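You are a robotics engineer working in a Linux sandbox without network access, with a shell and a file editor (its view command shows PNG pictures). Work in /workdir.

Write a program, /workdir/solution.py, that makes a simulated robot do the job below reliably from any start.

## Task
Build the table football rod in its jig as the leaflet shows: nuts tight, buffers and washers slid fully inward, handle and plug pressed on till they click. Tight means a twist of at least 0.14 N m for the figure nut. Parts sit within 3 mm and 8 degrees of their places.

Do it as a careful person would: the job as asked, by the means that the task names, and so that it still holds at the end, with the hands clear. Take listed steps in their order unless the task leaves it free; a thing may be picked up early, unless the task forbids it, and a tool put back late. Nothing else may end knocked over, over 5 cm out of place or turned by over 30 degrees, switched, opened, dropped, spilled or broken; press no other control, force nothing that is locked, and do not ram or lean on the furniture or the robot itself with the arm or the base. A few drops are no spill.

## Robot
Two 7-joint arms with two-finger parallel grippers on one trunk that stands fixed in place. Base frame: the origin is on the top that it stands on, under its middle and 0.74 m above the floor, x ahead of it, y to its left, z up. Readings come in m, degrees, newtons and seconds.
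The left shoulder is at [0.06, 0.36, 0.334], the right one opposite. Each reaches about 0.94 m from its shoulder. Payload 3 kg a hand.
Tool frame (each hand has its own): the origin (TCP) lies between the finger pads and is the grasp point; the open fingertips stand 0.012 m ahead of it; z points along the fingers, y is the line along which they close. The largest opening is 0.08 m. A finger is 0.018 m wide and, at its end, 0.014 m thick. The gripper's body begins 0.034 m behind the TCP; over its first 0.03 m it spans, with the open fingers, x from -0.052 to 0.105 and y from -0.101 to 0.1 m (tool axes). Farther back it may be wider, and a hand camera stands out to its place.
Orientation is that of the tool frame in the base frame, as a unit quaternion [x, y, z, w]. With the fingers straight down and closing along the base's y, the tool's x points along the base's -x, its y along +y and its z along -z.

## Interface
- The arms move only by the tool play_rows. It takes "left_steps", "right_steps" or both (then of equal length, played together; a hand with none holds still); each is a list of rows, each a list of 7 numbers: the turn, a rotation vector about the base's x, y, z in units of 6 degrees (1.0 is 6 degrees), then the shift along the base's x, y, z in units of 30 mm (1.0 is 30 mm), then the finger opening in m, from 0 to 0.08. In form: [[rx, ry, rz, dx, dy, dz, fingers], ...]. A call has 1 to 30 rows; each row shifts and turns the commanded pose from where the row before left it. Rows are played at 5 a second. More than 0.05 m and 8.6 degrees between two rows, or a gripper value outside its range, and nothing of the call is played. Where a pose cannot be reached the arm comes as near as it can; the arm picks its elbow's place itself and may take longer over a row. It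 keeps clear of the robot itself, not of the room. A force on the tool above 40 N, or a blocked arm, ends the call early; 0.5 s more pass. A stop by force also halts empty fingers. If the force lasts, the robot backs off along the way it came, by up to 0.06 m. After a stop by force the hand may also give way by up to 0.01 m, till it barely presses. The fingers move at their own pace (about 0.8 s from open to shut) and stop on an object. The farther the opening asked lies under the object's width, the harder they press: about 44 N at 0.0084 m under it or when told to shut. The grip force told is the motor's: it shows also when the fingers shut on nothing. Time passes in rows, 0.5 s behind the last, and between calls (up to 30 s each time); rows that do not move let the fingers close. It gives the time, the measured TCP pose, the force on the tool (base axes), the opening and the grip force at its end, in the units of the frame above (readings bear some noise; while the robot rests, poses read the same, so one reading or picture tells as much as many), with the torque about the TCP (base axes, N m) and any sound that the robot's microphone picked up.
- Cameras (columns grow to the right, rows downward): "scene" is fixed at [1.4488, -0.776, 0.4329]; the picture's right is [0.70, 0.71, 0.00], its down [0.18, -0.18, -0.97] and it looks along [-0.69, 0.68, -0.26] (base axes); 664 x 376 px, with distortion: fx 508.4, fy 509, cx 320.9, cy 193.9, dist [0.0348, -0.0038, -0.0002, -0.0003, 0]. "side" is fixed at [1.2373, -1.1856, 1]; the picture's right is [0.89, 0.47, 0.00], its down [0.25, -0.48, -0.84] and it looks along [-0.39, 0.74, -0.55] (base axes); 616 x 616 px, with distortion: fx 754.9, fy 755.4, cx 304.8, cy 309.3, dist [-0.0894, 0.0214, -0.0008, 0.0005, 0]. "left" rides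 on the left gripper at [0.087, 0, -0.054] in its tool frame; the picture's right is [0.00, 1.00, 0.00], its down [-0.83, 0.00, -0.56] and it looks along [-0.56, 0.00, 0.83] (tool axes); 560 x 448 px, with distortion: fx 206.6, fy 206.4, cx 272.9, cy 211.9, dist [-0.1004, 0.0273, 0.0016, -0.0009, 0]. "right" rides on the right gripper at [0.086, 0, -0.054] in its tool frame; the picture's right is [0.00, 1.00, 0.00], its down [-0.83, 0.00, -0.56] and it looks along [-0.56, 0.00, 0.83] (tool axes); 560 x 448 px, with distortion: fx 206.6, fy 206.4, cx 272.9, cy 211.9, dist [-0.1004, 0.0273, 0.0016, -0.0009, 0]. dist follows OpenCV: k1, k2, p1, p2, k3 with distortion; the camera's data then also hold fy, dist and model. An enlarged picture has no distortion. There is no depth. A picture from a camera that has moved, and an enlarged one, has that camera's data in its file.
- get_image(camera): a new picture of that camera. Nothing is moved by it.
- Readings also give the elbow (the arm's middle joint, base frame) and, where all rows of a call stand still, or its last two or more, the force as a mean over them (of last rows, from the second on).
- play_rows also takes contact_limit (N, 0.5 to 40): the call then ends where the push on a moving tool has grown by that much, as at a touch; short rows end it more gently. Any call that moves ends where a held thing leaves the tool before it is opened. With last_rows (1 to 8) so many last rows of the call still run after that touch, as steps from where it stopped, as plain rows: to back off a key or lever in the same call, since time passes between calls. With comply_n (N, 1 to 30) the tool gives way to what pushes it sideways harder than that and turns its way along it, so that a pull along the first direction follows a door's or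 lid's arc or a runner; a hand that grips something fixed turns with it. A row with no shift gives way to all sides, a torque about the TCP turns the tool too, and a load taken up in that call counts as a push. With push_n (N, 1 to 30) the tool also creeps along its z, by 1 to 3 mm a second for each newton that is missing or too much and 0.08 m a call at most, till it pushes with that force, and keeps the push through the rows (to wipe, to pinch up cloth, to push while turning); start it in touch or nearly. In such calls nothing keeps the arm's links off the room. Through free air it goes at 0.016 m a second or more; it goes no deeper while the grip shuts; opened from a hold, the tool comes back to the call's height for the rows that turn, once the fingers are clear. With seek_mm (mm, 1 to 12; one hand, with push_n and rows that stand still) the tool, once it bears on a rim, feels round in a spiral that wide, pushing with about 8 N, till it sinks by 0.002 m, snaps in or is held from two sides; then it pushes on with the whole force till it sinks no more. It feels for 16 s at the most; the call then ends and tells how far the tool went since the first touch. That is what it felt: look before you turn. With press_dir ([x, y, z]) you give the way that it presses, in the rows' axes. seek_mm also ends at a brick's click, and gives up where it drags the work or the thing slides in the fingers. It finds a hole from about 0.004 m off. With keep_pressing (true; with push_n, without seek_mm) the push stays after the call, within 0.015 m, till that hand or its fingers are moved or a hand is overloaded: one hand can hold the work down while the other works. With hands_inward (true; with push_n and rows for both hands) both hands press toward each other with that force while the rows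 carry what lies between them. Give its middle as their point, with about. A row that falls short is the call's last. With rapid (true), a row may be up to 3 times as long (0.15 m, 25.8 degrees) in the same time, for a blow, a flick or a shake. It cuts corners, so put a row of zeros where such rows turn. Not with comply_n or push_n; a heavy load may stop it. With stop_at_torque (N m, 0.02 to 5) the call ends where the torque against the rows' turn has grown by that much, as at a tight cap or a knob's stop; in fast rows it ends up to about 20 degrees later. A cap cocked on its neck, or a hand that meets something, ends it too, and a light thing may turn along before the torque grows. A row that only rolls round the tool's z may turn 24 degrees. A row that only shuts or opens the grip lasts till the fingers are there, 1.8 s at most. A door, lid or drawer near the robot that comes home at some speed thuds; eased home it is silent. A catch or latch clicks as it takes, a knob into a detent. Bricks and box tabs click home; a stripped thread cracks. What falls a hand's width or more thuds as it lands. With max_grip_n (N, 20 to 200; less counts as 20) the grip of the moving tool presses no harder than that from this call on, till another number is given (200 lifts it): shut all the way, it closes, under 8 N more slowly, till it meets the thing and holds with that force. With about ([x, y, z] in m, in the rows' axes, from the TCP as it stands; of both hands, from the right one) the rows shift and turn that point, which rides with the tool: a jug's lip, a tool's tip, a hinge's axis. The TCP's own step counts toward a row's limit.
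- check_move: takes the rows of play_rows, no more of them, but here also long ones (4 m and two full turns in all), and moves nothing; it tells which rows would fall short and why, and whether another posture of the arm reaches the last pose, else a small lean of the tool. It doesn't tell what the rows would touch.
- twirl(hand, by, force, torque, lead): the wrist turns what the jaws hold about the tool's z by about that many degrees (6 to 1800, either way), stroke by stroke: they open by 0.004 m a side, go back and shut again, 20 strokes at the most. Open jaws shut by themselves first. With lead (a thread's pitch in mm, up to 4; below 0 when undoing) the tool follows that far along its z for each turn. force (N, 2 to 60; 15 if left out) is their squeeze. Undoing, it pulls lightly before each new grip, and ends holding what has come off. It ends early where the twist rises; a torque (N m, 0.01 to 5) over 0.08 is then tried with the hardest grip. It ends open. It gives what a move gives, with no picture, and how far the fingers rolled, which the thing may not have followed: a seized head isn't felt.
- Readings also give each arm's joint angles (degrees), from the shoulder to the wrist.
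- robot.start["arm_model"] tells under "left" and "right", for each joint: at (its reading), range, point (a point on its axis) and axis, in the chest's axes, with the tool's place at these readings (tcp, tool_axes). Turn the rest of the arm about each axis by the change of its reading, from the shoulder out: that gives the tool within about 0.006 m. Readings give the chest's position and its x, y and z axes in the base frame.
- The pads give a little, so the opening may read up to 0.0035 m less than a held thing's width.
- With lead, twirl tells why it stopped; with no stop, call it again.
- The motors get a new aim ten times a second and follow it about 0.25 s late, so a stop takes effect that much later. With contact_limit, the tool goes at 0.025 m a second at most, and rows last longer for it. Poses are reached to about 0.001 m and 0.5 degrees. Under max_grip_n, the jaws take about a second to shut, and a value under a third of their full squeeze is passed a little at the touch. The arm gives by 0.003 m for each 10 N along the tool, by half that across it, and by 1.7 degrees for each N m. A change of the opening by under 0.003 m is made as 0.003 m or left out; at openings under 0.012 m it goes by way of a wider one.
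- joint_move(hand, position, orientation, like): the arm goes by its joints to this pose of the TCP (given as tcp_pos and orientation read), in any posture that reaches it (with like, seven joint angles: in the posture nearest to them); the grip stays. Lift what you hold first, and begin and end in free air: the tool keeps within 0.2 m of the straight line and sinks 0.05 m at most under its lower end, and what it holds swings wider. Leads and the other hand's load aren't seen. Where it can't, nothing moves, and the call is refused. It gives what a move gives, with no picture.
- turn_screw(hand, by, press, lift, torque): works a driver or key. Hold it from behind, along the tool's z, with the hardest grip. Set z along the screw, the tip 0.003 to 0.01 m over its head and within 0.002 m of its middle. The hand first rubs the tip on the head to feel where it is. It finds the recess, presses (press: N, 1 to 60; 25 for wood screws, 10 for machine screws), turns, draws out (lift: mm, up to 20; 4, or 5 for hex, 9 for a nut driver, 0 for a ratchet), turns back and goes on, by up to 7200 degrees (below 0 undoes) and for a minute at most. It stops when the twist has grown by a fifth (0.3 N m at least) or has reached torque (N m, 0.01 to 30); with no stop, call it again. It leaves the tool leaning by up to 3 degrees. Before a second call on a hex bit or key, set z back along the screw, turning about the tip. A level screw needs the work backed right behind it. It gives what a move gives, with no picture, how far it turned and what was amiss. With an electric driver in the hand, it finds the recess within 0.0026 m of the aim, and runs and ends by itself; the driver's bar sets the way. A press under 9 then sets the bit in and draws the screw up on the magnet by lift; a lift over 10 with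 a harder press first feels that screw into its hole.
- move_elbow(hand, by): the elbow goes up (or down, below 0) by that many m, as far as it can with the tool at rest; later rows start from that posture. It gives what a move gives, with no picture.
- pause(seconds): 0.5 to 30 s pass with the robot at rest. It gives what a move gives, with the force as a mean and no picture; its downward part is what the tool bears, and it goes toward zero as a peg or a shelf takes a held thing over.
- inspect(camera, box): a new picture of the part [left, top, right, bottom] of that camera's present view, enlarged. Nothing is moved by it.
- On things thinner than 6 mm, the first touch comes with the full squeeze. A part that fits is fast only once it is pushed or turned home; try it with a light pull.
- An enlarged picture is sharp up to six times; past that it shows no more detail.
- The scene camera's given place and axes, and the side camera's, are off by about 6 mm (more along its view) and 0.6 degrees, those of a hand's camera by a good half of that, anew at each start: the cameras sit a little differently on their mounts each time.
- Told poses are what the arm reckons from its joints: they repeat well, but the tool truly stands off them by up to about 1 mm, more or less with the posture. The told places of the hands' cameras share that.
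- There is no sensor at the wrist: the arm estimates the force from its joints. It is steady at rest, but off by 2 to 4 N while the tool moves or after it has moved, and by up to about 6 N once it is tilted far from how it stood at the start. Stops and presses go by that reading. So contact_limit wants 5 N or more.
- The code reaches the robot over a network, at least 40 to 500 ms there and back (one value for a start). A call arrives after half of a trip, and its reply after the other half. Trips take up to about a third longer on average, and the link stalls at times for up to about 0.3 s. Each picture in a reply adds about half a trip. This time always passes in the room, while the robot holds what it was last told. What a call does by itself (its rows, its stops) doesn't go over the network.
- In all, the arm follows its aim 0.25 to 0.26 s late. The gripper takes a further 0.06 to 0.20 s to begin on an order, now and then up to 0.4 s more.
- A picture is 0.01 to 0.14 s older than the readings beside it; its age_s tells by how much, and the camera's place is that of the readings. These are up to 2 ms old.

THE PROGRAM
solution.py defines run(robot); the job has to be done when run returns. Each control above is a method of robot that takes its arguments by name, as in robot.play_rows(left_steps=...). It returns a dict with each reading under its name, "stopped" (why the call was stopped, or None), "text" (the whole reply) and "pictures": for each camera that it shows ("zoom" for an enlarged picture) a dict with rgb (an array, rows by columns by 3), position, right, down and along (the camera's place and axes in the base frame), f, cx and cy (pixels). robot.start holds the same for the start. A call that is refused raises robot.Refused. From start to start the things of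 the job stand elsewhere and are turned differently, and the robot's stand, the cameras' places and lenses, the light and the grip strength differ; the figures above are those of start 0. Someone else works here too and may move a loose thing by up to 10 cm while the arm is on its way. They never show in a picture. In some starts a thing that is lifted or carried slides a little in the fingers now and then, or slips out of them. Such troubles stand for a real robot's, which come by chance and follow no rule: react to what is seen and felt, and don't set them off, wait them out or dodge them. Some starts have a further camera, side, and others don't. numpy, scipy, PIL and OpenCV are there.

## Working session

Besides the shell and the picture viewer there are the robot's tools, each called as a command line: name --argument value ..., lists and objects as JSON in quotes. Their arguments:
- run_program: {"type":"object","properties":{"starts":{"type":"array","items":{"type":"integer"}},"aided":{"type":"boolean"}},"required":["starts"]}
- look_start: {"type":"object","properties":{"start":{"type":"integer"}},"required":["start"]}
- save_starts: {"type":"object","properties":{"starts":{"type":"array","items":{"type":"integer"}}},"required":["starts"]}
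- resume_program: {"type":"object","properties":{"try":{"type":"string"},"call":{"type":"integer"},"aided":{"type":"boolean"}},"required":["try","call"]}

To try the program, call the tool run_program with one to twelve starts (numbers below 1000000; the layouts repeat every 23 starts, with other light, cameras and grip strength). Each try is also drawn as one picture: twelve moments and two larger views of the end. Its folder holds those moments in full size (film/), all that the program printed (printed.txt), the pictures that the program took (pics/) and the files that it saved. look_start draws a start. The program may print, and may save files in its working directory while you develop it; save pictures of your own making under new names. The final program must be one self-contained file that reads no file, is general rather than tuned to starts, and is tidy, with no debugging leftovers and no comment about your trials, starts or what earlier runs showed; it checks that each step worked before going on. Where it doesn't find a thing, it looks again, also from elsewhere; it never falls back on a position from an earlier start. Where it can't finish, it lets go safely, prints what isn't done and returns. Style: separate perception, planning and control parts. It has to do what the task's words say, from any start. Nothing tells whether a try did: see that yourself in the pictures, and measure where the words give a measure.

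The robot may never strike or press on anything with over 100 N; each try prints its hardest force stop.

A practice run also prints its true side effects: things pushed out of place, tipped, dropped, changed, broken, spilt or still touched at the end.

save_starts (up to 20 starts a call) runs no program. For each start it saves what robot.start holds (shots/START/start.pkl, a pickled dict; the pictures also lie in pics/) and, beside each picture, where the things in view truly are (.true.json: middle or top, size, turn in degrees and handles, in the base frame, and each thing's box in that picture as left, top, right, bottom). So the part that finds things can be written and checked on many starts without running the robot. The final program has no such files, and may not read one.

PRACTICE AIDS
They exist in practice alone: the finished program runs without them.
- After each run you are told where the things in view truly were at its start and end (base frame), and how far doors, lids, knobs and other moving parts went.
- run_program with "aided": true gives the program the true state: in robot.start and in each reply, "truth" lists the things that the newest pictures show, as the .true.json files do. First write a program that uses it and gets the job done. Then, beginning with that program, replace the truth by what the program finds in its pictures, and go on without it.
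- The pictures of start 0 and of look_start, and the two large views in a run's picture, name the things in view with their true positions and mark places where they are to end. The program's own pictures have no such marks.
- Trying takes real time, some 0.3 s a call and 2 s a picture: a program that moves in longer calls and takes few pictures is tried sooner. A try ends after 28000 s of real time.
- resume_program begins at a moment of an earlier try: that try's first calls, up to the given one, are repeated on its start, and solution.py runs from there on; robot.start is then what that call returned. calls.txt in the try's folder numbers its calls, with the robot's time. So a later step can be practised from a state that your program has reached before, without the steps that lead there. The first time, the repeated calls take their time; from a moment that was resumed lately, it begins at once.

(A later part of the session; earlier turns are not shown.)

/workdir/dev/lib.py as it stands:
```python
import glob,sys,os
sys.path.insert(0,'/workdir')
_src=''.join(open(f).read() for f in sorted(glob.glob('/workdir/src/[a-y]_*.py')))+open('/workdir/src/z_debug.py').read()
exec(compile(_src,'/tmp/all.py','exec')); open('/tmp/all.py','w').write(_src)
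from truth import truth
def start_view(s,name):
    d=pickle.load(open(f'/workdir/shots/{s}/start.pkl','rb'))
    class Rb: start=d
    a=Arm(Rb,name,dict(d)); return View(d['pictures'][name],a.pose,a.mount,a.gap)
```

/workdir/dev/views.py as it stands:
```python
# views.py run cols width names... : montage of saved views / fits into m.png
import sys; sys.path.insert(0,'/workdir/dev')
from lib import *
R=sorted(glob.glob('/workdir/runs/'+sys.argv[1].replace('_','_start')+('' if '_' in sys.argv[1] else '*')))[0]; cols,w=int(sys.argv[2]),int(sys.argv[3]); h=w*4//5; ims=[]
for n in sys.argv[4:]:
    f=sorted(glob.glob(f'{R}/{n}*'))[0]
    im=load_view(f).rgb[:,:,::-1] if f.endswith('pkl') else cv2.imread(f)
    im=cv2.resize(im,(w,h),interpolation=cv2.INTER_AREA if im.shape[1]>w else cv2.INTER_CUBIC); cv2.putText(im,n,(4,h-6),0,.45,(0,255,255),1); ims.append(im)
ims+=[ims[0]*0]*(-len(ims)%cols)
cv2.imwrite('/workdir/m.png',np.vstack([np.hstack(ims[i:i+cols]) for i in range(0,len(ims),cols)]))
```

```bash
cd /workdir && grep -n "tightening nut 2 " -A48 runs/041_start117/log.txt | cut -c1-260
```

```text
118:== tightening nut 2 (call 295 t 621.1 v105 fit84)
119-   measure nut [455.05  -5.74  75.14  -0.05   0.07   0.02] d [ 0.04 -0.12  1.68 -0.05  0.07  0.02] share 0.93 fit85
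120-   [298 twirl t=685.8] fingers rolled: 1080.0 | strokes: 7
121-   measure nut [454.77  -6.06  72.89   0.12   0.01   0.  ] d [-0.28 -0.31 -2.25  0.17 -0.06 -0.02] share 0.75 fit86
122-   [301 twirl t=748.3] fingers rolled: 900.0 | strokes: 6
123-   measure nut [454.9   -6.07  70.99   0.23  -0.02   0.04] d [ 0.13 -0.01 -1.9   0.11 -0.03  0.04] share 0.78 fit87
124-   [304 twirl t=784.7] fingers rolled: 223.0 | strokes: 4 | stopped: the twist at the wrist rose to the torque asked for
125-   measure nut [454.87  -5.86  70.22   0.03  -0.     0.05] d [-0.03  0.2  -0.77 -0.2   0.02  0.01] share 0.89 fit88
126-   [307 twirl t=798.3] fingers rolled: 2.0 | strokes: 2 | stopped: the twist at the wrist rose to the torque asked for
127-   measure nut [454.41  -5.67  70.21  -0.05  -0.02   0.05] d [-0.46  0.19 -0.01 -0.08 -0.02 -0.01] share 0.90 fit89
128-   [310 twirl t=812.1] fingers rolled: 2.0 | strokes: 2 | stopped: the twist at the wrist rose to the torque asked for
129-   measure nut [454.64  -5.59  70.26  -0.09  -0.03   0.05] d [ 0.23  0.09  0.05 -0.04 -0.01  0.  ] share 0.88 fit90
130-   [313 twirl t=824.9] fingers rolled: 2.0 | strokes: 2 | stopped: the twist at the wrist rose to the torque asked for
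131-   measure nut [454.75  -5.56  70.29  -0.11  -0.03   0.03] d [ 0.11  0.02  0.03 -0.01 -0.   -0.02] share 0.88 fit91
132-   [316 twirl t=838.4] fingers rolled: 1.0 | strokes: 2 | stopped: the twist at the wrist rose to the torque asked for
133-   measure nut [454.78  -5.55  70.34  -0.09  -0.04   0.01] d [ 0.04  0.02  0.05  0.01 -0.01 -0.03] share 0.88 fit92
134-   [319 twirl t=851.8] fingers rolled: 1.0 | strokes: 2 | stopped: the twist at the wrist rose to the torque asked for
135-   measure nut [454.82  -5.54  70.29  -0.06  -0.06  -0.02] d [ 0.03  0.   -0.05  0.03 -0.02 -0.03] share 0.88 fit93
136-   [322 twirl t=865.1] fingers rolled: 2.0 | strokes: 2 | stopped: the twist at the wrist rose to the torque asked for
137-   measure nut [454.78  -5.6   70.35  -0.02  -0.06  -0.04] d [-0.03 -0.06  0.06  0.04 -0.01 -0.02] share 0.88 fit94
138-   [325 twirl t=878.9] fingers rolled: 9.0 | strokes: 2 | stopped: the twist at the wrist rose to the torque asked for
139-tightening nut 2: the nut does not get tight
140-   Traceback (most recent call last):
141-     File "solution.py", line 1586, in attempt
142-       step()
143-       ~~~~^^
144-     File "solution.py", line 1769, in tighten
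145-       raise Trouble("the nut does not get tight")
146-   <run_path>.Trouble: the nut does not get tight
147-   
148-  candidate figure front [595.62  81.4 ] -> None 0.05 fit 95
149-jig [456.01  -5.62  41.46   0.     0.    -0.01]
150-  buffer 650.8,-315.1,-0; washer 578.4,-315.1,-0; handle 652.0,429.7,-0; plug 596.2,78.7,-0; nut 660.8,108.6,-1; buffer 582.1,444.9,-0; washer 579.6,374.6,-1
151-   measure nut [455.13  -5.6   68.82   0.08  -0.1    0.05] d [ 0.12  0.02 -4.64  0.08 -0.1   0.05] share 0.86 fit103
152-   [349 twirl t=918.6] fingers rolled: 3.0 | strokes: 2 | stopped: the twist at the wrist rose to the torque asked for
153-   measure nut [454.86  -5.85  68.91   0.44  -0.1    0.09] d [-0.26 -0.25  0.09  0.36 -0.    0.05] share 0.70 fit104
154-   [352 twirl t=931.7] fingers rolled: 2.0 | strokes: 2 | stopped: the twist at the wrist rose to the torque asked for
155-   measure nut [454.67  -5.75  68.84   0.53   0.02   0.14] d [-0.19  0.1  -0.07  0.09  0.12  0.05] share 0.74 fit105
156-== nut 3 (call 354 t 933.8 v128 fit105)
157-   measure nut [660.33 107.97   9.49  -0.01  -0.01 -12.3 ] d [ -0.51  -0.62   0.03  -0.01  -0.01 -11.64] share 0.78 fit106
158-   feel left at [660.3 107.9  24.4] short [ 0.03  0.07 -0.41] F [-0.1 -0.9 -0.5] 
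159-   took nut (0, 0, 5) slant (0, 0) tool [ 660.32  107.95   38.95 -180.      0.01  122.7 ] lean 0 held [   0.    -0.    14.5 -180.    -0.   135. ] gap 19.7
160-   measure figure [454.88 143.8   55.68   0.01  -0.02   0.34] d [-0.15 -0.58  0.22  0.01 -0.02  0.35] share 0.85 fit107
161-   load [454.34 144.63  86.47  -0.39  -0.44 -44.84] held [  0.89  -0.06  14.03 179.49   0.55 135.  ] gap 19.7 F [ 1.1 -0.6 -1.5] share 1.00 fit108
162-   feel left at [454.9 143.1  88.7] short [ 0.06 -0.37  0.29] F [ 0.6 -0.1  0.2] 
163-   load [454.94 144.49  74.91   0.01  -0.16 -44.85] held [  1.21   0.02  13.81 179.44   0.62 135.01] gap 19.7 F [ 0.6 -0.1  0.2] share 0.99 fit109
164-== tightening nut 3 (call 372 t 964.2 v132 fit109)
165-   measure nut [455.05 144.46  74.84  -0.24  -0.02   0.  ] d [ 0.01  0.08  1.38 -0.24 -0.02  0.  ] share 0.93 fit110
166-   [375 twirl t=1028.1] fingers rolled: 1070.0 | strokes: 7
```

```bash
cd /workdir && grep -v "^ *File\|^   *[~^]\|Traceback\|^ *$" runs/041_start115/log.txt | cut -c1-200 | head -24; ls runs/041_start115 | grep fit | tr '\n' ' '; python3 dev/views.py 041_115 3 500 $(ls runs/041_start115 | grep "^fit" | sed -n '19,24p' | sed 's/.jpg//')
```

```text
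== finding the parts (call 41 t 69.5 v18 fit2)
jig [456.07  -5.07  41.3    0.     0.    -0.02]
  rod 361.2,344.4,-0; e back 602.6,-154.4,0; e back 602.5,-84.3,-0; e back 602.6,-224.5,0; nut 660.5,61.2,-0; nut 660.5,11.0,-1; buffer 651.9,-314.3,0; washer 579.2,-314.5,0;  front 450.2,344.3,157;  
== figure back 1 (call 68 t 91.1 v38 fit20)
   measure figure back [ 601.91 -154.97   23.28    0.      0.05    0.02] d [-0.65 -0.62 -0.02  0.    0.04  0.01] share 1.00 fit21
   feel right at [ 602.6 -154.5   23.8] short [ 0.31 -0.47 -0.02] F [ 1.4 -1.1  2.5] 
   took figure back (1, 0, -7) slant (0, 0) tool [ 602.93 -154.93   38.75  179.99   -0.05 -179.98] lean 0 held [   1.     0.     0.5 -180.     0.  -180. ] gap 29.5
figure back 1: DROP
       step()
       arm = self.fetch(BACK, bench.seat(k))
       raise Trouble("DROP")
   <run_path>.Trouble: DROP
  candidate washer [314.83 242.04] -> None 0.02 fit 33
  candidate washer [701.01 482.9 ] -> None 0.01 fit 34
jig [456.07  -5.07  41.3    0.     0.    -0.02]
  rod 361.2,344.2,0; e back 566.8,-154.4,-1; e back 602.8,-224.7,-0; e back 602.9,-84.4,-0; nut 661.1,60.9,-0; nut 661.1,10.8,-0; buffer 652.0,-314.7,0; washer 579.3,-314.8,0;  front 450.1,344.2,157; 
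figure back 1: the figure back is not where it was expected
       return self.measure(arm, kind, guess, lying_spread(kind), 8 * MM)
       r = f(self, *a, **k); print("   " + fmt(self, r, *a)); return r
       raise Trouble(f"the {kind.name} is not where it was expected")
   <run_path>.Trouble: the figure back is not where it was expected
  candidate figure front [593.58  83.43] -> None 0.03 fit 47
  candidate washer [314.83  48.87] -> None 0.01 fit 62
jig [456.07  -5.07  41.3    0.     0.    -0.02]
fit001.jpg fit002.jpg fit003.jpg fit004.jpg fit005.jpg fit006.jpg fit007.jpg fit008.jpg fit009.jpg fit010.jpg fit011.jpg fit012.jpg fit013.jpg fit014.jpg fit015.jpg fit016.jpg fit017.jpg fit018.jpg fit019.jpg fit020.jpg fit021.jpg fit022.jpg fit023.jpg fit024.jpg fit025.jpg fit026.jpg fit027.jpg fit028.jpg fit029.jpg fit030.jpg fit031.jpg fit032.jpg fit033.jpg fit034.jpg fit035.jpg fit036.jpg fit037.jpg fit038.jpg fit039.jpg fit040.jpg fit041.jpg fit042.jpg fit043.jpg fit044.jpg fit045.jpg fit046.jpg fit047.jpg fit048.jpg fit049.jpg fit050.jpg fit051.jpg fit052.jpg fit053.jpg fit054.jpg fit055.jpg fit056.jpg fit057.jpg fit058.jpg fit059.jpg fit060.jpg fit061.jpg fit062.jpg fit063.jpg fit064.jpg fit065.jpg fit066.jpg fit067.jpg fit068.jpg fit069.jpg fit070.jpg fit071.jpg fit072.jpg fit073.jpg fit074.jpg fit075.jpg fit076.jpg fit077.jpg fit078.jpg fit079.jpg fit080.jpg fit081.jpg fit082.jpg fit083.jpg fit084.jpg fit085.jpg fit086.jpg fit087.jpg fit088.jpg fit089.jpg fit090.jpg fit091.jpg fit092.jpg fit093.jpg fit094.jpg fit095.jpg fit096.jpg fit097.jpg fit098.jpg fit099.jpg fit100.jpg fit101.jpg fit102.jpg fit103.jpg fit104.jpg fit105.jpg fit106.jpg fit107.jpg fit108.jpg fit109.jpg fit110.jpg fit111.jpg fit112.jpg fit113.jpg fit114.jpg fit115.jpg fit116.jpg fit117.jpg fit118.jpg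 fit119.jpg fit120.jpg fit121.jpg fit122.jpg fit123.jpg fit124.jpg fit125.jpg fit126.jpg 
```

```bash
cd /workdir && python3 dev/views.py 041_115 3 500 fit035 fit036 fit037 fit038 fit039 fit040
```

```text
(no output)
```

View /workdir/m.png

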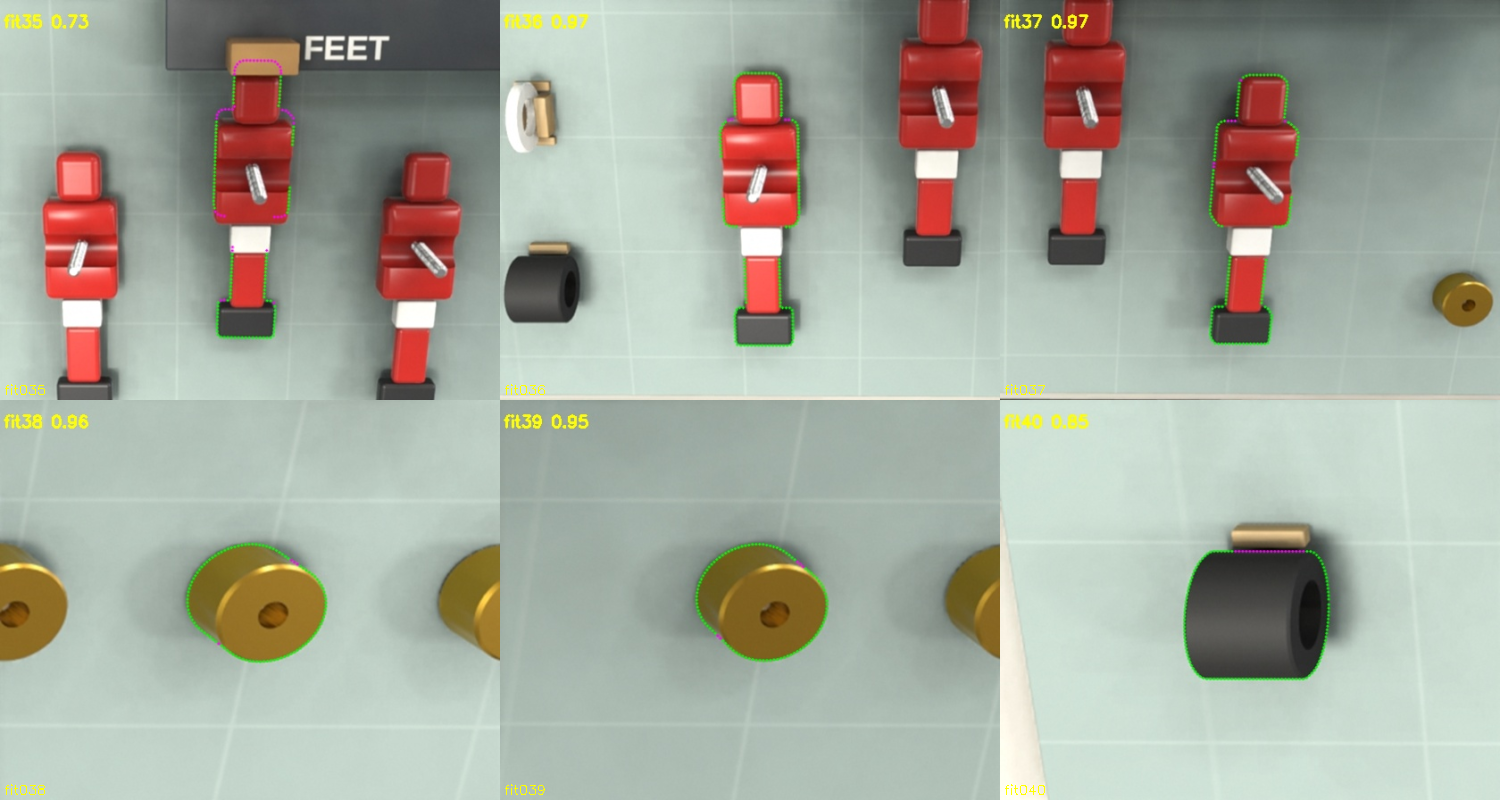

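```bash
cd /workdir && cat > dev/lg.sh <<'EOF'
#!/bin/bash
# lg.sh run pattern nlines
grep -v "^ *File\|^   *[~^]\|Traceback\|^ *$\|^       \|run_path\|-> None" runs/${1/_/_start}/log.txt | grep -m1 -A${3:-30} -- "$2" | cut -c1-${4:-210}
EOF
chmod +x dev/lg.sh; dev/lg.sh 041_119 "== figure front 1" 60; cat runs/04[01]*/log.txt runs/038*/log.txt | grep -B2 "^   took\|^   feel" | grep "measure" | awk '{k=$2; if($2=="figure")k=$3; for(i=1;i<=NF;i++) if($i=="share") print k, $(i+1)}' | sort -k1,1 -k2,2n | awk '{a[$1]=a[$1]" "$2; n[$1]++} END{for(k in a) print k, n[k], substr(a[k],1,90)}'
```

```text
== figure front 1 (call 217 t 405.1 v90 fit64)
   measure figure front [576.08 168.26   8.78  -0.    -0.04 -45.11] d [ 0.12 -0.01 -0.   -0.02 -0.02 -0.  ] share 1.00 fit65
   feel left at [588.5 155.6  22.3] short [-0.08  0.27  0.29] F [1.2 0.4 0.9] 
   took figure front (17.5, 0, 6) slant (0, 0) tool [ 588.46  155.87   37.54 -180.      0.04  134.89] lean 0 held [ 17.5   0.   13.8 180.    0.  180. ] gap 29.3
figure front 1: DROP
  candidate figure front [577.34 136.24] -> figure front 0.59 fit 68
jig [455.7   -5.43  40.78   0.     0.    -0.07]
  nut 660.2,59.5,1; nut 660.2,9.5,-0; buffer 650.5,-315.4,-0; washer 578.0,-315.4,0;  front 495.6,368.5,90;  front 569.9,254.1,77;  front 578.4,134.1,-36; handle 650.4,430.1,-0; plug 595.7,80.2,1; nut 660.0,110
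figure front 1: the figure front is not where it was expected
  candidate figure front [577.35 136.24] -> figure front 0.6 fit 84
jig [455.7   -5.43  40.78   0.     0.    -0.07]
  nut 660.9,59.9,1; nut 660.6,9.9,-0; buffer 650.2,-315.4,180; washer 577.6,-315.3,180;  front 633.6,199.3,80;  front 496.1,368.6,90;  front 578.6,133.8,-36; handle 651.3,430.1,-0; plug 595.8,79.9,0; nut 660.2,
   measure figure front [633.32 198.77   8.78   0.    -0.01  79.96] d [-0.28 -0.48 -0.    0.01 -0.    0.2 ] share 1.00 fit98
   feel left at [636.7 215.8  22.4] short [-0.33  0.2   0.19] F [0.6 1.7 2. ] 
   took figure front (17.5, 0, 6) slant (0, 0) tool [ 636.41  215.99   37.55 -180.     -0.01   79.96] lean 0 held [-17.5   0.   13.8 180.    0.   -0. ] gap 29.3
   measure figure back [ 454.99 -154.86   54.69   -0.     -0.     -0.13] d [ 0.46  0.57 -0.1  -0.   -0.   -0.07] share 0.99 fit99
   load [ 454.79 -155.43   80.59   -0.16    0.27   -0.17] held [-17.67   0.07  17.64 179.84  -0.15   0.05] gap 29.3 F [1.2 0.5 0. ] share 0.86 fit101
   feel left at [ 472.9 -154.7   89.5] short [-0.28 -0.16 -0.12] F [1.1 0.9 1.5] 
   load [ 455.25 -154.63   71.75    0.19    0.03   -0.19] held [-17.72   0.1   17.68 179.73  -0.26   0.08] gap 29.3 F [1.1 0.9 1.5] share 0.89 fit102
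   feel left at [ 472.6 -154.7   72.1] short [ 0.03 -0.15 -0.15] F [1.2 1.1 1.6] 
   measure figure [ 454.18 -154.45   54.08   -0.85   -0.95   -0.06] d [-0.81  0.4  -0.61 -0.85 -0.95  0.07] share 0.79 fit103
== figure front 2 (call 303 t 557.0 v132 fit103)
   measure figure front [496.09 367.96   8.77   0.    -0.01  90.1 ] d [-0.02 -0.68 -0.01  0.01  0.   -0.04] share 1.00 fit104
   feel left at [495.9 385.7  22.3] short [ 0.16 -0.24  0.27] F [2.4 1.9 1. ] 
   took figure front (17.5, 0, 6) slant (0, 0) tool [496.03 385.47  37.55 180.    -0.01  90.1 ] lean 0 held [-17.5  -0.   13.8 180.    0.   -0. ] gap 29.3
   measure figure back [455.49  -4.92  54.76   0.    -0.    -0.03] d [ 0.79  0.51 -0.02  0.   -0.    0.04] share 0.99 fit105
   load [454.75  -4.5   84.54   0.16  -0.1   -0.32] held [ -17.75   -0.     13.86 -179.96    0.1     0.09] gap 29.3 F [1.8 1.3 1.8] share 0.85 fit106
   feel left at [473.6  -4.8  86.3] short [-0.34 -0.09 -0.71] F [1.2 1.8 1.3] 
   load [455.78  -4.88  72.4    0.19   0.04   0.2 ] held [ -17.82   -0.     13.9  -179.92   -0.04    0.14] gap 29.3 F [1.2 1.8 1.3] share 0.88 fit107
   feel left at [473.6  -4.6  68.3] short [-0.3  -0.27 -0.13] F [1.  1.6 1.7] 
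   measure figure [455.56  -4.64  54.43  -0.79  -0.6    0.26] d [ 0.07  0.28 -0.33 -0.79 -0.6   0.29] share 0.84 fit108
== figure front 3 (call 322 t 597.8 v137 fit108)
   measure figure front [575.57 136.45   8.78  -0.     0.   -35.53] d [-3.06  2.66 -0.    0.    0.    0.7 ] share 0.51 fit109
figure front 3: the figure front is not where it was expected
  candidate figure front [577.33 136.25] -> figure front 0.59 fit 111
jig [455.7   -5.43  40.78   0.     0.    -0.07]
  nut 659.9,9.6,-0; nut 660.0,59.5,1; buffer 650.4,-315.5,-0; washer 577.8,-315.5,0;  front 578.8,133.9,-36; handle 651.2,429.9,-0; plug 595.9,80.0,0; nut 660.3,110.0,-1; buffer 581.6,444.9,-0; washer 578.9,374
figure front 3: the figure front is not where it was expected
  candidate figure front [577.33 136.25] -> figure front 0.6 fit 125
jig [455.7   -5.43  40.78   0.     0.    -0.07]
  nut 660.1,60.1,0; nut 660.0,10.0,-0; buffer 650.3,-315.3,180; washer 577.7,-315.3,0;  front 578.3,133.9,-36; handle 650.7,430.0,-0; plug 595.5,80.0,0; nut 659.9,110.0,-0; buffer 581.2,445.2,-0; washer 578.5,3
figure front 3: the figure front is not where it was expected
  candidate figure front [577.33 136.24] -> figure front 0.59 fit 139
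jig [455.7   -5.43  40.78   0.     0.    -0.07]
  nut 660.0,59.4,1; nut 659.9,9.5,-0; buffer 650.0,-315.5,-0; washer 577.4,-315.4,-0;  front 578.9,133.4,-36; handle 651.0,429.7,-0; plug 596.1,79.5,0; nut 660.5,109.5,-1; buffer 581.4,444.6,-0; washer 578.7,37
   measure figure front [576.5  136.01   8.78  -0.     0.   -36.18] d [-2.39  2.64 -0.    0.    0.   -0.02] share 0.51 fit152
   feel left at [590.5 125.7  23.3] short [ 0.13 -0.02  0.39] F [0.9 1.2 1.1] 
   took figure front (17.5, 0, 6) slant (0, 0) tool [ 590.66  125.72   38.7  -180.     -0.    143.83] lean 0 held [  17.5     0.     14.91 -180.      0.   -180.  ] gap 29.3
   measure figure back [455.14 145.04  54.75   0.     0.    -0.03] d [ 0.27  0.47 -0.04  0.    0.    0.03] share 1.00 fit153
   load [455.86 144.9   89.67   0.02  -0.61   0.27] held [ 16.06  -0.02  10.1  179.91   0.5  179.73] gap 29.3 F [2.1 1.1 0.5] share 0.22 fit159
   [417 play_rows t=762.8] stopped in row 3 (left hand): touch; 
   feel left at [472.  145.   92.8] short [ -0.71  -0.04 -11.09] F [1.5 0.9 2.8] STOP
   load [450.39 145.    76.1    0.03  17.65   0.09] held [ 21.44  -0.04  16.91 179.91 -17.07 179.94] gap 29.3 F [1.5 0.9 2.8] share 0.30 fit165
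   load [448.54 145.07  77.17   0.03  16.81  -0.24] held [ 21.99  -0.04  17.66 179.91 -16.24 179.82] gap 29.3 F [1.6 0.8 0.1] share 0.62 fit171
   [422 play_rows t=773.0] stopped in row 11 (left hand): touch; 
   feel left at [471.1 145.5  98.7] short [ 0.22  0.27 -3.85] F [2.  1.2 1.2] STOP
   load [439.64 145.61  89.3    0.14  26.65   0.21] held [  32.83   -0.14    0.11 -179.53  -43.08  179.13] gap 29.3 F [2.  1.2 1.2] share 0.76 fit177
   load [439.74 145.51  98.14   0.35  26.88   0.82] held [  32.99   -0.17    0.06 -179.63  -43.09  179.05] gap 29.3 F [ 1.6  0.8 -0.1] share 0.29 fit183
figure front 3: the figure front has swung too far in the fingers
   load [576.79 136.68  61.13  -0.06  13.31 -36.1 ] held [  32.88   -0.14    0.06 -179.75  -43.07  179.15] gap 29.3 F [ 1.2  1.3 -0.3] share 0.38 fit189
   [429 play_rows t=786.7] stopped in row 11 (left hand): touch; 
[455.04 1  0.95
[ 19  0.83 0.86 0.89 0.89 0.89 0.91 0.93 0.94 0.96 0.97 0.97 0.98 0.98 0.98 0.98 0.99 1.00 1.00
[456.12 1  0.97
[455.41 1  0.97
front 115  0.51 0.71 0.74 0.77 0.78 0.79 0.81 0.83 0.84 0.85 0.86 0.87 0.87 0.87 0.88 0.89 0.89 0.90
[455.42 1  0.98
[455.33 1  0.91
[454.71 1  0.98
washer 95  0.77 0.80 0.81 0.82 0.82 0.82 0.83 0.83 0.87 0.87 0.87 0.89 0.89 0.90 0.90 0.91 0.91 0.91
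nut 66  0.77 0.78 0.78 0.80 0.82 0.84 0.87 0.87 0.87 0.87 0.88 0.88 0.88 0.88 0.90 0.90 0.90 0.90
buffer 57  0.54 0.57 0.64 0.95 0.96 0.97 0.97 0.99 0.99 1.00 1.00 1.00 1.00 1.00 1.00 1.00 1.00 1.00
[454.09 1  0.95
[455.71 1  0.95
[454.91 1  0.97
[454.73 2  0.85 0.97
[454.5 1  0.89
[454.46 1  0.78
[456.61 1  0.89
[455.54 1  0.98
[455.1 1  0.68
[455.09 1  0.88
[454.47 1  0.99
back 145  0.86 0.86 0.86 0.87 0.87 0.87 0.87 0.88 0.89 0.90 0.90 0.90 0.91 0.92 0.92 0.92 0.93 0.93
[455.28 2  0.95 0.95
[455.19 1  0.97
[453.59 1  0.78
[456.45 1  0.98
[455.3 2  0.97 0.97
[454.49 1  0.97
[454.95 1  0.98
nest 49  0.93 0.93 0.94 0.94 0.94 0.94 0.94 0.94 0.94 0.94 0.94 0.94 0.94 0.94 0.94 0.94 0.94 0.94
[455.76 1  0.98
[455.77 1  0.86
[454.88 1  0.85
plug 27  0.81 0.83 0.85 0.88 0.93 0.94 0.97 0.98 0.98 0.98 0.98 0.98 0.99 0.99 0.99 0.99 1.00 1.00
handle 44  0.89 0.93 0.94 1.00 1.00 1.00 1.00 1.00 1.00 1.00 1.00 1.00 1.00 1.00 1.00 1.00 1.00 1.00
[455.79 1  0.95
[455.21 1  0.98
```

```bash
cd /workdir && dev/lg.sh 041_114 "plug: DROP" 22; echo; dev/lg.sh 041_121 "washer: DROP" 12; echo; dev/lg.sh 041_116 "left washer: DROP" 6; echo; dev/lg.sh 041_120 "left buffer: DROP" 22; echo;  dev/lg.sh 041_122 "back 1: DROP" 22;
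```

```text
plug: DROP
jig [456.02  -5.01  41.07   0.     0.     0.01]
  plug 562.2,144.3,-2 t3
   measure handle [454.15 353.51  54.31  -0.12   0.     0.18] d [ 0.06 -0.05 -0.1  -0.03  0.    0.02] share 1.00 fit234
   measure plug [562.03 143.63  22.57  -4.1    0.62  -2.18] d [-0.13 -0.66  0.01 -0.96  0.14 -0.32] share 1.00 fit235
   feel left at [562.1 144.7  27.7] short [ 0.03  0.18 -0.21] F [0.2 0.5 0.3] 
   took plug (0, np.float64(0.9000000000000006), 4) slant (0, 0) tool [562.12 144.88  42.45 175.91   0.62  -2.18] lean 4 held [ -0.    0.9   5.  180.    0.   -0. ] gap 21.4
   load [ 567.44  152.1    58.75   -0.15    0.   -135.11] held [   0.05    1.01    5.35 -179.89   -0.02    0.03] gap 21.4 F [1.8 0.5 2.3] share 0.99 fit236
   feel left at [568.8 151.7  28.3] short [-0.05 -0.38 -0.38] F [ 0.7 -2.1  0.5] 
   measure plug [ 567.12  149.73   22.56   -4.37    0.05 -134.11] d [-0.88 -2.27 -0.01  3.1   3.08  0.89] share 0.99 fit237
   laid down at [ 568.    152.     22.57    0.      0.   -135.  ]
   measure plug [ 567.01  149.88   22.54   -5.56   -0.18 -134.34] d [-0.11  0.15 -0.01  0.66  1.01 -0.23] share 0.98 fit238
   feel left at [575.  142.2  26.7] short [-0.16  0.04 -0.2 ] F [1.8 0.6 0.4] 
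   took plug (0, 10.5, 0) slant (0, 0) tool [ 574.81  142.26   41.53 -179.81   -5.56  135.64] lean 6 held [  10.5    0.     5.  -180.     0.   -90. ] gap 25.0
plug: the plug does not show in the fingers as it should
   load [568.87 152.03  60.05  -0.14   0.01  90.06] held [ 10.79   0.01   4.41 179.63  -0.01 -89.83] gap 25.0 F [1.3 1.1 0.5] share 0.98 fit245
   feel left at [557.1 152.   27.5] short [ 0.14 -0.02 -0.46] F [ 0.7 -0.5  1.4] 
   measure plug [565.98 156.32  22.56  -4.67  -0.6   90.66] d [-2.02  4.32 -0.01  0.63 -4.67  0.63] share 0.98 fit246
   laid down at [568.   152.    22.57   0.     0.    90.  ]
jig [456.02  -5.01  41.07   0.     0.     0.01]
  plug 566.4,156.9,91 t4
   measure handle [454.04 353.55  54.29  -0.03   0.     0.1 ] d [-0.11  0.04 -0.02  0.09  0.   -0.08] share 1.00 fit248
   measure plug [565.71 156.34  22.56  -4.7   -0.09  90.59] d [-0.65 -0.54  0.    0.   -1.01 -0.04] share 0.97 fit249

left washer: DROP
jig [455.97  -5.32  40.91   0.     0.     0.09]
  handle 651.1,429.7,-0; plug 595.4,79.7,-1; washer 581.0,363.3,0 t90
   measure figure [453.84 143.8   54.46   0.24  -0.05  -0.02] d [-0.89 -0.87 -0.45  0.24 -0.05 -0.11] share 0.79 fit144
   measure rod [453.67 328.05  54.78  -0.02  -0.     0.08] d [-0.76  0.37 -0.13 -0.02 -0.   -0.01] share 0.99 fit145
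   rod end [453.63 363.8   54.84   0.1    0.     0.05]
left washer: the washer is not where it was expected
jig [455.97  -5.32  40.91   0.     0.     0.09]
  handle 651.1,429.5,-0; plug 594.8,79.5,-1; washer 580.8,363.2,2 t90
   measure figure [453.86 143.65  54.59   0.24  -0.05  -0.05] d [-0.87 -1.03 -0.32  0.24 -0.05 -0.14] share 0.87 fit153
   measure rod [453.42 327.98  54.94   0.01  -0.     0.18] d [-1.01  0.31  0.03  0.01 -0.    0.09] share 1.00 fit154
   rod end [453.34 363.65  55.     0.11   0.     0.14]
left washer: the washer is not where it was expected

left washer: DROP
jig [455.85  -4.88  41.32   0.     0.    -0.05]
  handle 651.0,429.7,-0; plug 595.1,80.2,-1; washer 469.4,369.2,-0
   measure figure [454.73 144.84  54.94  -0.02  -0.04  -0.39] d [-0.25 -0.27 -0.38 -0.02 -0.04 -0.34] share 0.90 fit153
   measure rod [455.16 327.41  55.04   0.08   0.    -0.3 ] d [ 0.02 -0.71 -0.28  0.08 -0.   -0.25] share 1.00 fit154
   rod end [455.25 364.84  55.06   0.03   0.    -0.14]
left washer: no washer can be gripped

left buffer: DROP
jig [455.67  -5.15  40.83   0.     0.    -0.05]
  washer 577.7,-314.8,0; handle 651.1,430.7,-0; plug 595.4,80.6,-1; buffer 622.3,446.6,-0; washer 578.7,375.5,-0
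   measure figure [453.84 144.72  54.66   0.16  -0.04  -0.83] d [-0.97 -0.13 -0.17  0.16 -0.04 -0.78] share 0.73 fit140
   measure rod [453.84 328.69  54.32   0.    -0.     0.17] d [-1.14  0.83 -0.51  0.   -0.    0.22] share 1.00 fit141
   rod end [453.84 364.72  54.25  -0.11   0.     0.  ]
   measure buffer [621.87 445.29  22.33   0.    -0.    -0.37] d [-0.46 -1.28  0.    0.   -0.   -0.04] share 0.57 fit142
   feel left at [622.1 445.6  27.5] short [-0.23 -0.31 -0.17] F [ 0.6  0.1 -1.4] 
   took buffer (0, np.float64(0.0), 4) slant (0, 0) tool [ 621.91  445.34   42.3  -180.      0.    179.63] lean 0 held [  -0.    0.    5. -180.    0. -180.] gap 20.9
   load [591.82 448.23  58.58   0.09  30.09  44.98] held [   0.74    0.08    5.02 -179.91  -30.09 -179.95] gap 20.9 F [ 2.5 -0.6 -4.2] share 0.73 fit148
   [498 play_rows t=1264.9] stopped in row 10 (left hand): touch; 
   feel left at [591.3 446.7  30.7] short [-0.57 -0.07 -3.65] F [ 0.2 -2.7  1. ] STOP
left buffer: the buffer is not where it was expected
jig [455.67  -5.15  40.83   0.     0.    -0.05]
  washer 578.2,-315.3,0; handle 650.8,431.0,-0; plug 595.5,80.9,-1; buffer 616.4,467.8,36; washer 578.6,375.7,-0
   measure figure [453.84 144.63  54.61   0.17  -0.05  -0.97] d [-0.97 -0.23 -0.22  0.17 -0.05 -0.91] share 0.75 fit158
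   measure rod [453.89 328.37  54.63  -0.    -0.     0.08] d [-1.09  0.51 -0.2  -0.   -0.    0.14] share 0.99 fit159
   rod end [453.9  364.63  54.63   0.01   0.    -0.02]
   measure handle [650.4  429.95  24.82   0.02  -0.    -0.23] d [-0.38 -1.08 -0.02  0.01 -0.    0.19] share 1.00 fit160
   feel left at [650.2 429.6  29.2] short [ 0.2   0.35 -0.38] F [ 1.2 -1.3 -3.1] 
   took handle (0, 0, 0) slant (0, 0) tool [650.39 429.92  43.85 180.    -0.01  89.77] lean 0 held [   0.    0.    4. -180.    0.   90.] gap 31.0
   load [631.51 326.86  59.77   0.15   0.19 135.17] held [   0.67   -0.23    3.73 -179.69    0.     89.86] gap 30.7 F [ 0.1 -0.7 -3.4] share 0.90 fit161
   feel left at [632.6 328.4  28.5] short [-0.3   0.22  0.06] F [-0.6 -1.8 -2.1] 

figure back 1: DROP
  candidate figure front [ 561.09 -153.45] -> figure back 0.55 fit 68
jig [455.81  -4.96  41.38   0.     0.     0.07]
  rod 361.7,343.8,-0; e back 602.1,-85.2,-0; e back 602.1,-225.3,-0; e back 559.2,-154.4,-1; nut 660.4,59.8,0; nut 660.3,9.9,-1; buffer 651.2,-315.3,-0; washer 578.6,-315.4,0;  front 646.8,270.9,43;  front 641.
figure back 1: the figure back is not where it was expected
  candidate figure front [ 561.09 -153.44] -> figure back 0.57 fit 87
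  candidate washer [ 579.58 -319.39] -> washer 0.63 fit 91
jig [455.81  -4.96  41.38   0.     0.     0.07]
  rod 361.3,343.9,0; e back 602.5,-225.1,-0; e back 602.6,-84.9,-0; e back 559.7,-154.1,-1; nut 660.9,60.1,1; nut 660.8,10.2,-0; buffer 651.5,-315.1,-0; washer 578.6,-310.9,-1;  front 646.7,271.4,43;  front 641
figure back 1: the figure back is not where it was expected
  candidate washer [ 579.58 -319.39] -> washer 0.69 fit 110
   closer figure back [ 561.09 -153.43   23.38    0.      0.      0.  ] -> [ 560.15 -155.95   44.44   -0.25   21.99    0.18] share 0.98 1.2s v145 fit112
jig [455.81  -4.96  41.38   0.     0.     0.07]
  rod 360.6,344.7,0; e back 602.5,-84.8,-0; e back 602.5,-224.9,-0; nut 660.9,60.4,0; nut 660.8,10.4,-0; buffer 651.6,-314.8,0; washer 578.6,-310.8,-1;  front 645.9,271.6,43;  front 640.8,190.5,-19;  front 450.
   measure figure back [ 560.12 -155.8    44.44   -0.25   22.      0.24] d [-0.03  0.15  0.01  0.    0.01  0.06] share 1.00 fit113
   feel right at [ 561.3 -156.    44.3] short [-0.07  0.21  0.23] F [ 2.2 -1.2 -2.6] 
   took figure back (1, 0, -7) slant (0, 0) tool [ 561.28 -155.82   59.58 -179.75  -22.   -179.76] lean 22 held [  1.    0.    0.5 180.    0.  180. ] gap 29.3
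   measure nest [ 456.08 -154.98   41.31   -0.      0.      0.03] d [ 0.09 -0.01 -0.08 -0.    0.   -0.04] share 0.95 fit114
   load [ 454.74 -155.1    68.58    0.04    0.64   -0.08] held [   1.26   -0.      0.13 -179.96   -0.41 -179.92] gap 29.3 F [ 0.8 -1.6 -2.2] share 1.00 fit115
   feel right at [ 456.  -155.1   55.4] short [ 0.34  0.13 -0.45] F [ 1.   0.  -2.5] 
   load [ 454.55 -155.11   55.44    0.06    0.16    0.07] held [   1.45   -0.     -0.06 -179.94   -0.62 -179.96] gap 29.3 F [ 1.   0.  -2.5] share 0.88 fit116
   measure figure back [ 454.56 -155.2    55.36   -0.18    0.32   -0.07] d [-0.53 -0.22  0.05 -0.18  0.32 -0.09] share 0.94 fit117
== figure back 2 (call 264 t 327.8 v150 fit117)
```

```bash
cd /workdir && python3 - <<'EOF'
import cv2,numpy as np
L=[('041_start114','fit239'),('041_start114','fit240'),('041_start114','fit245'),('041_start120','fit142'),('041_start120','fit143'),('041_start121','fit146'),('041_start122','fit091'),('041_start122','fit073'),('041_start116','fit152')]
ims=[cv2.resize(cv2.imread(f'runs/{r}/{f}.jpg'),(500,400)) for r,f in L]
cv2.imwrite('m.png',np.vstack([np.hstack(ims[i:i+3]) for i in range(0,9,3)]))
EOF
```

```text
(no output)
```

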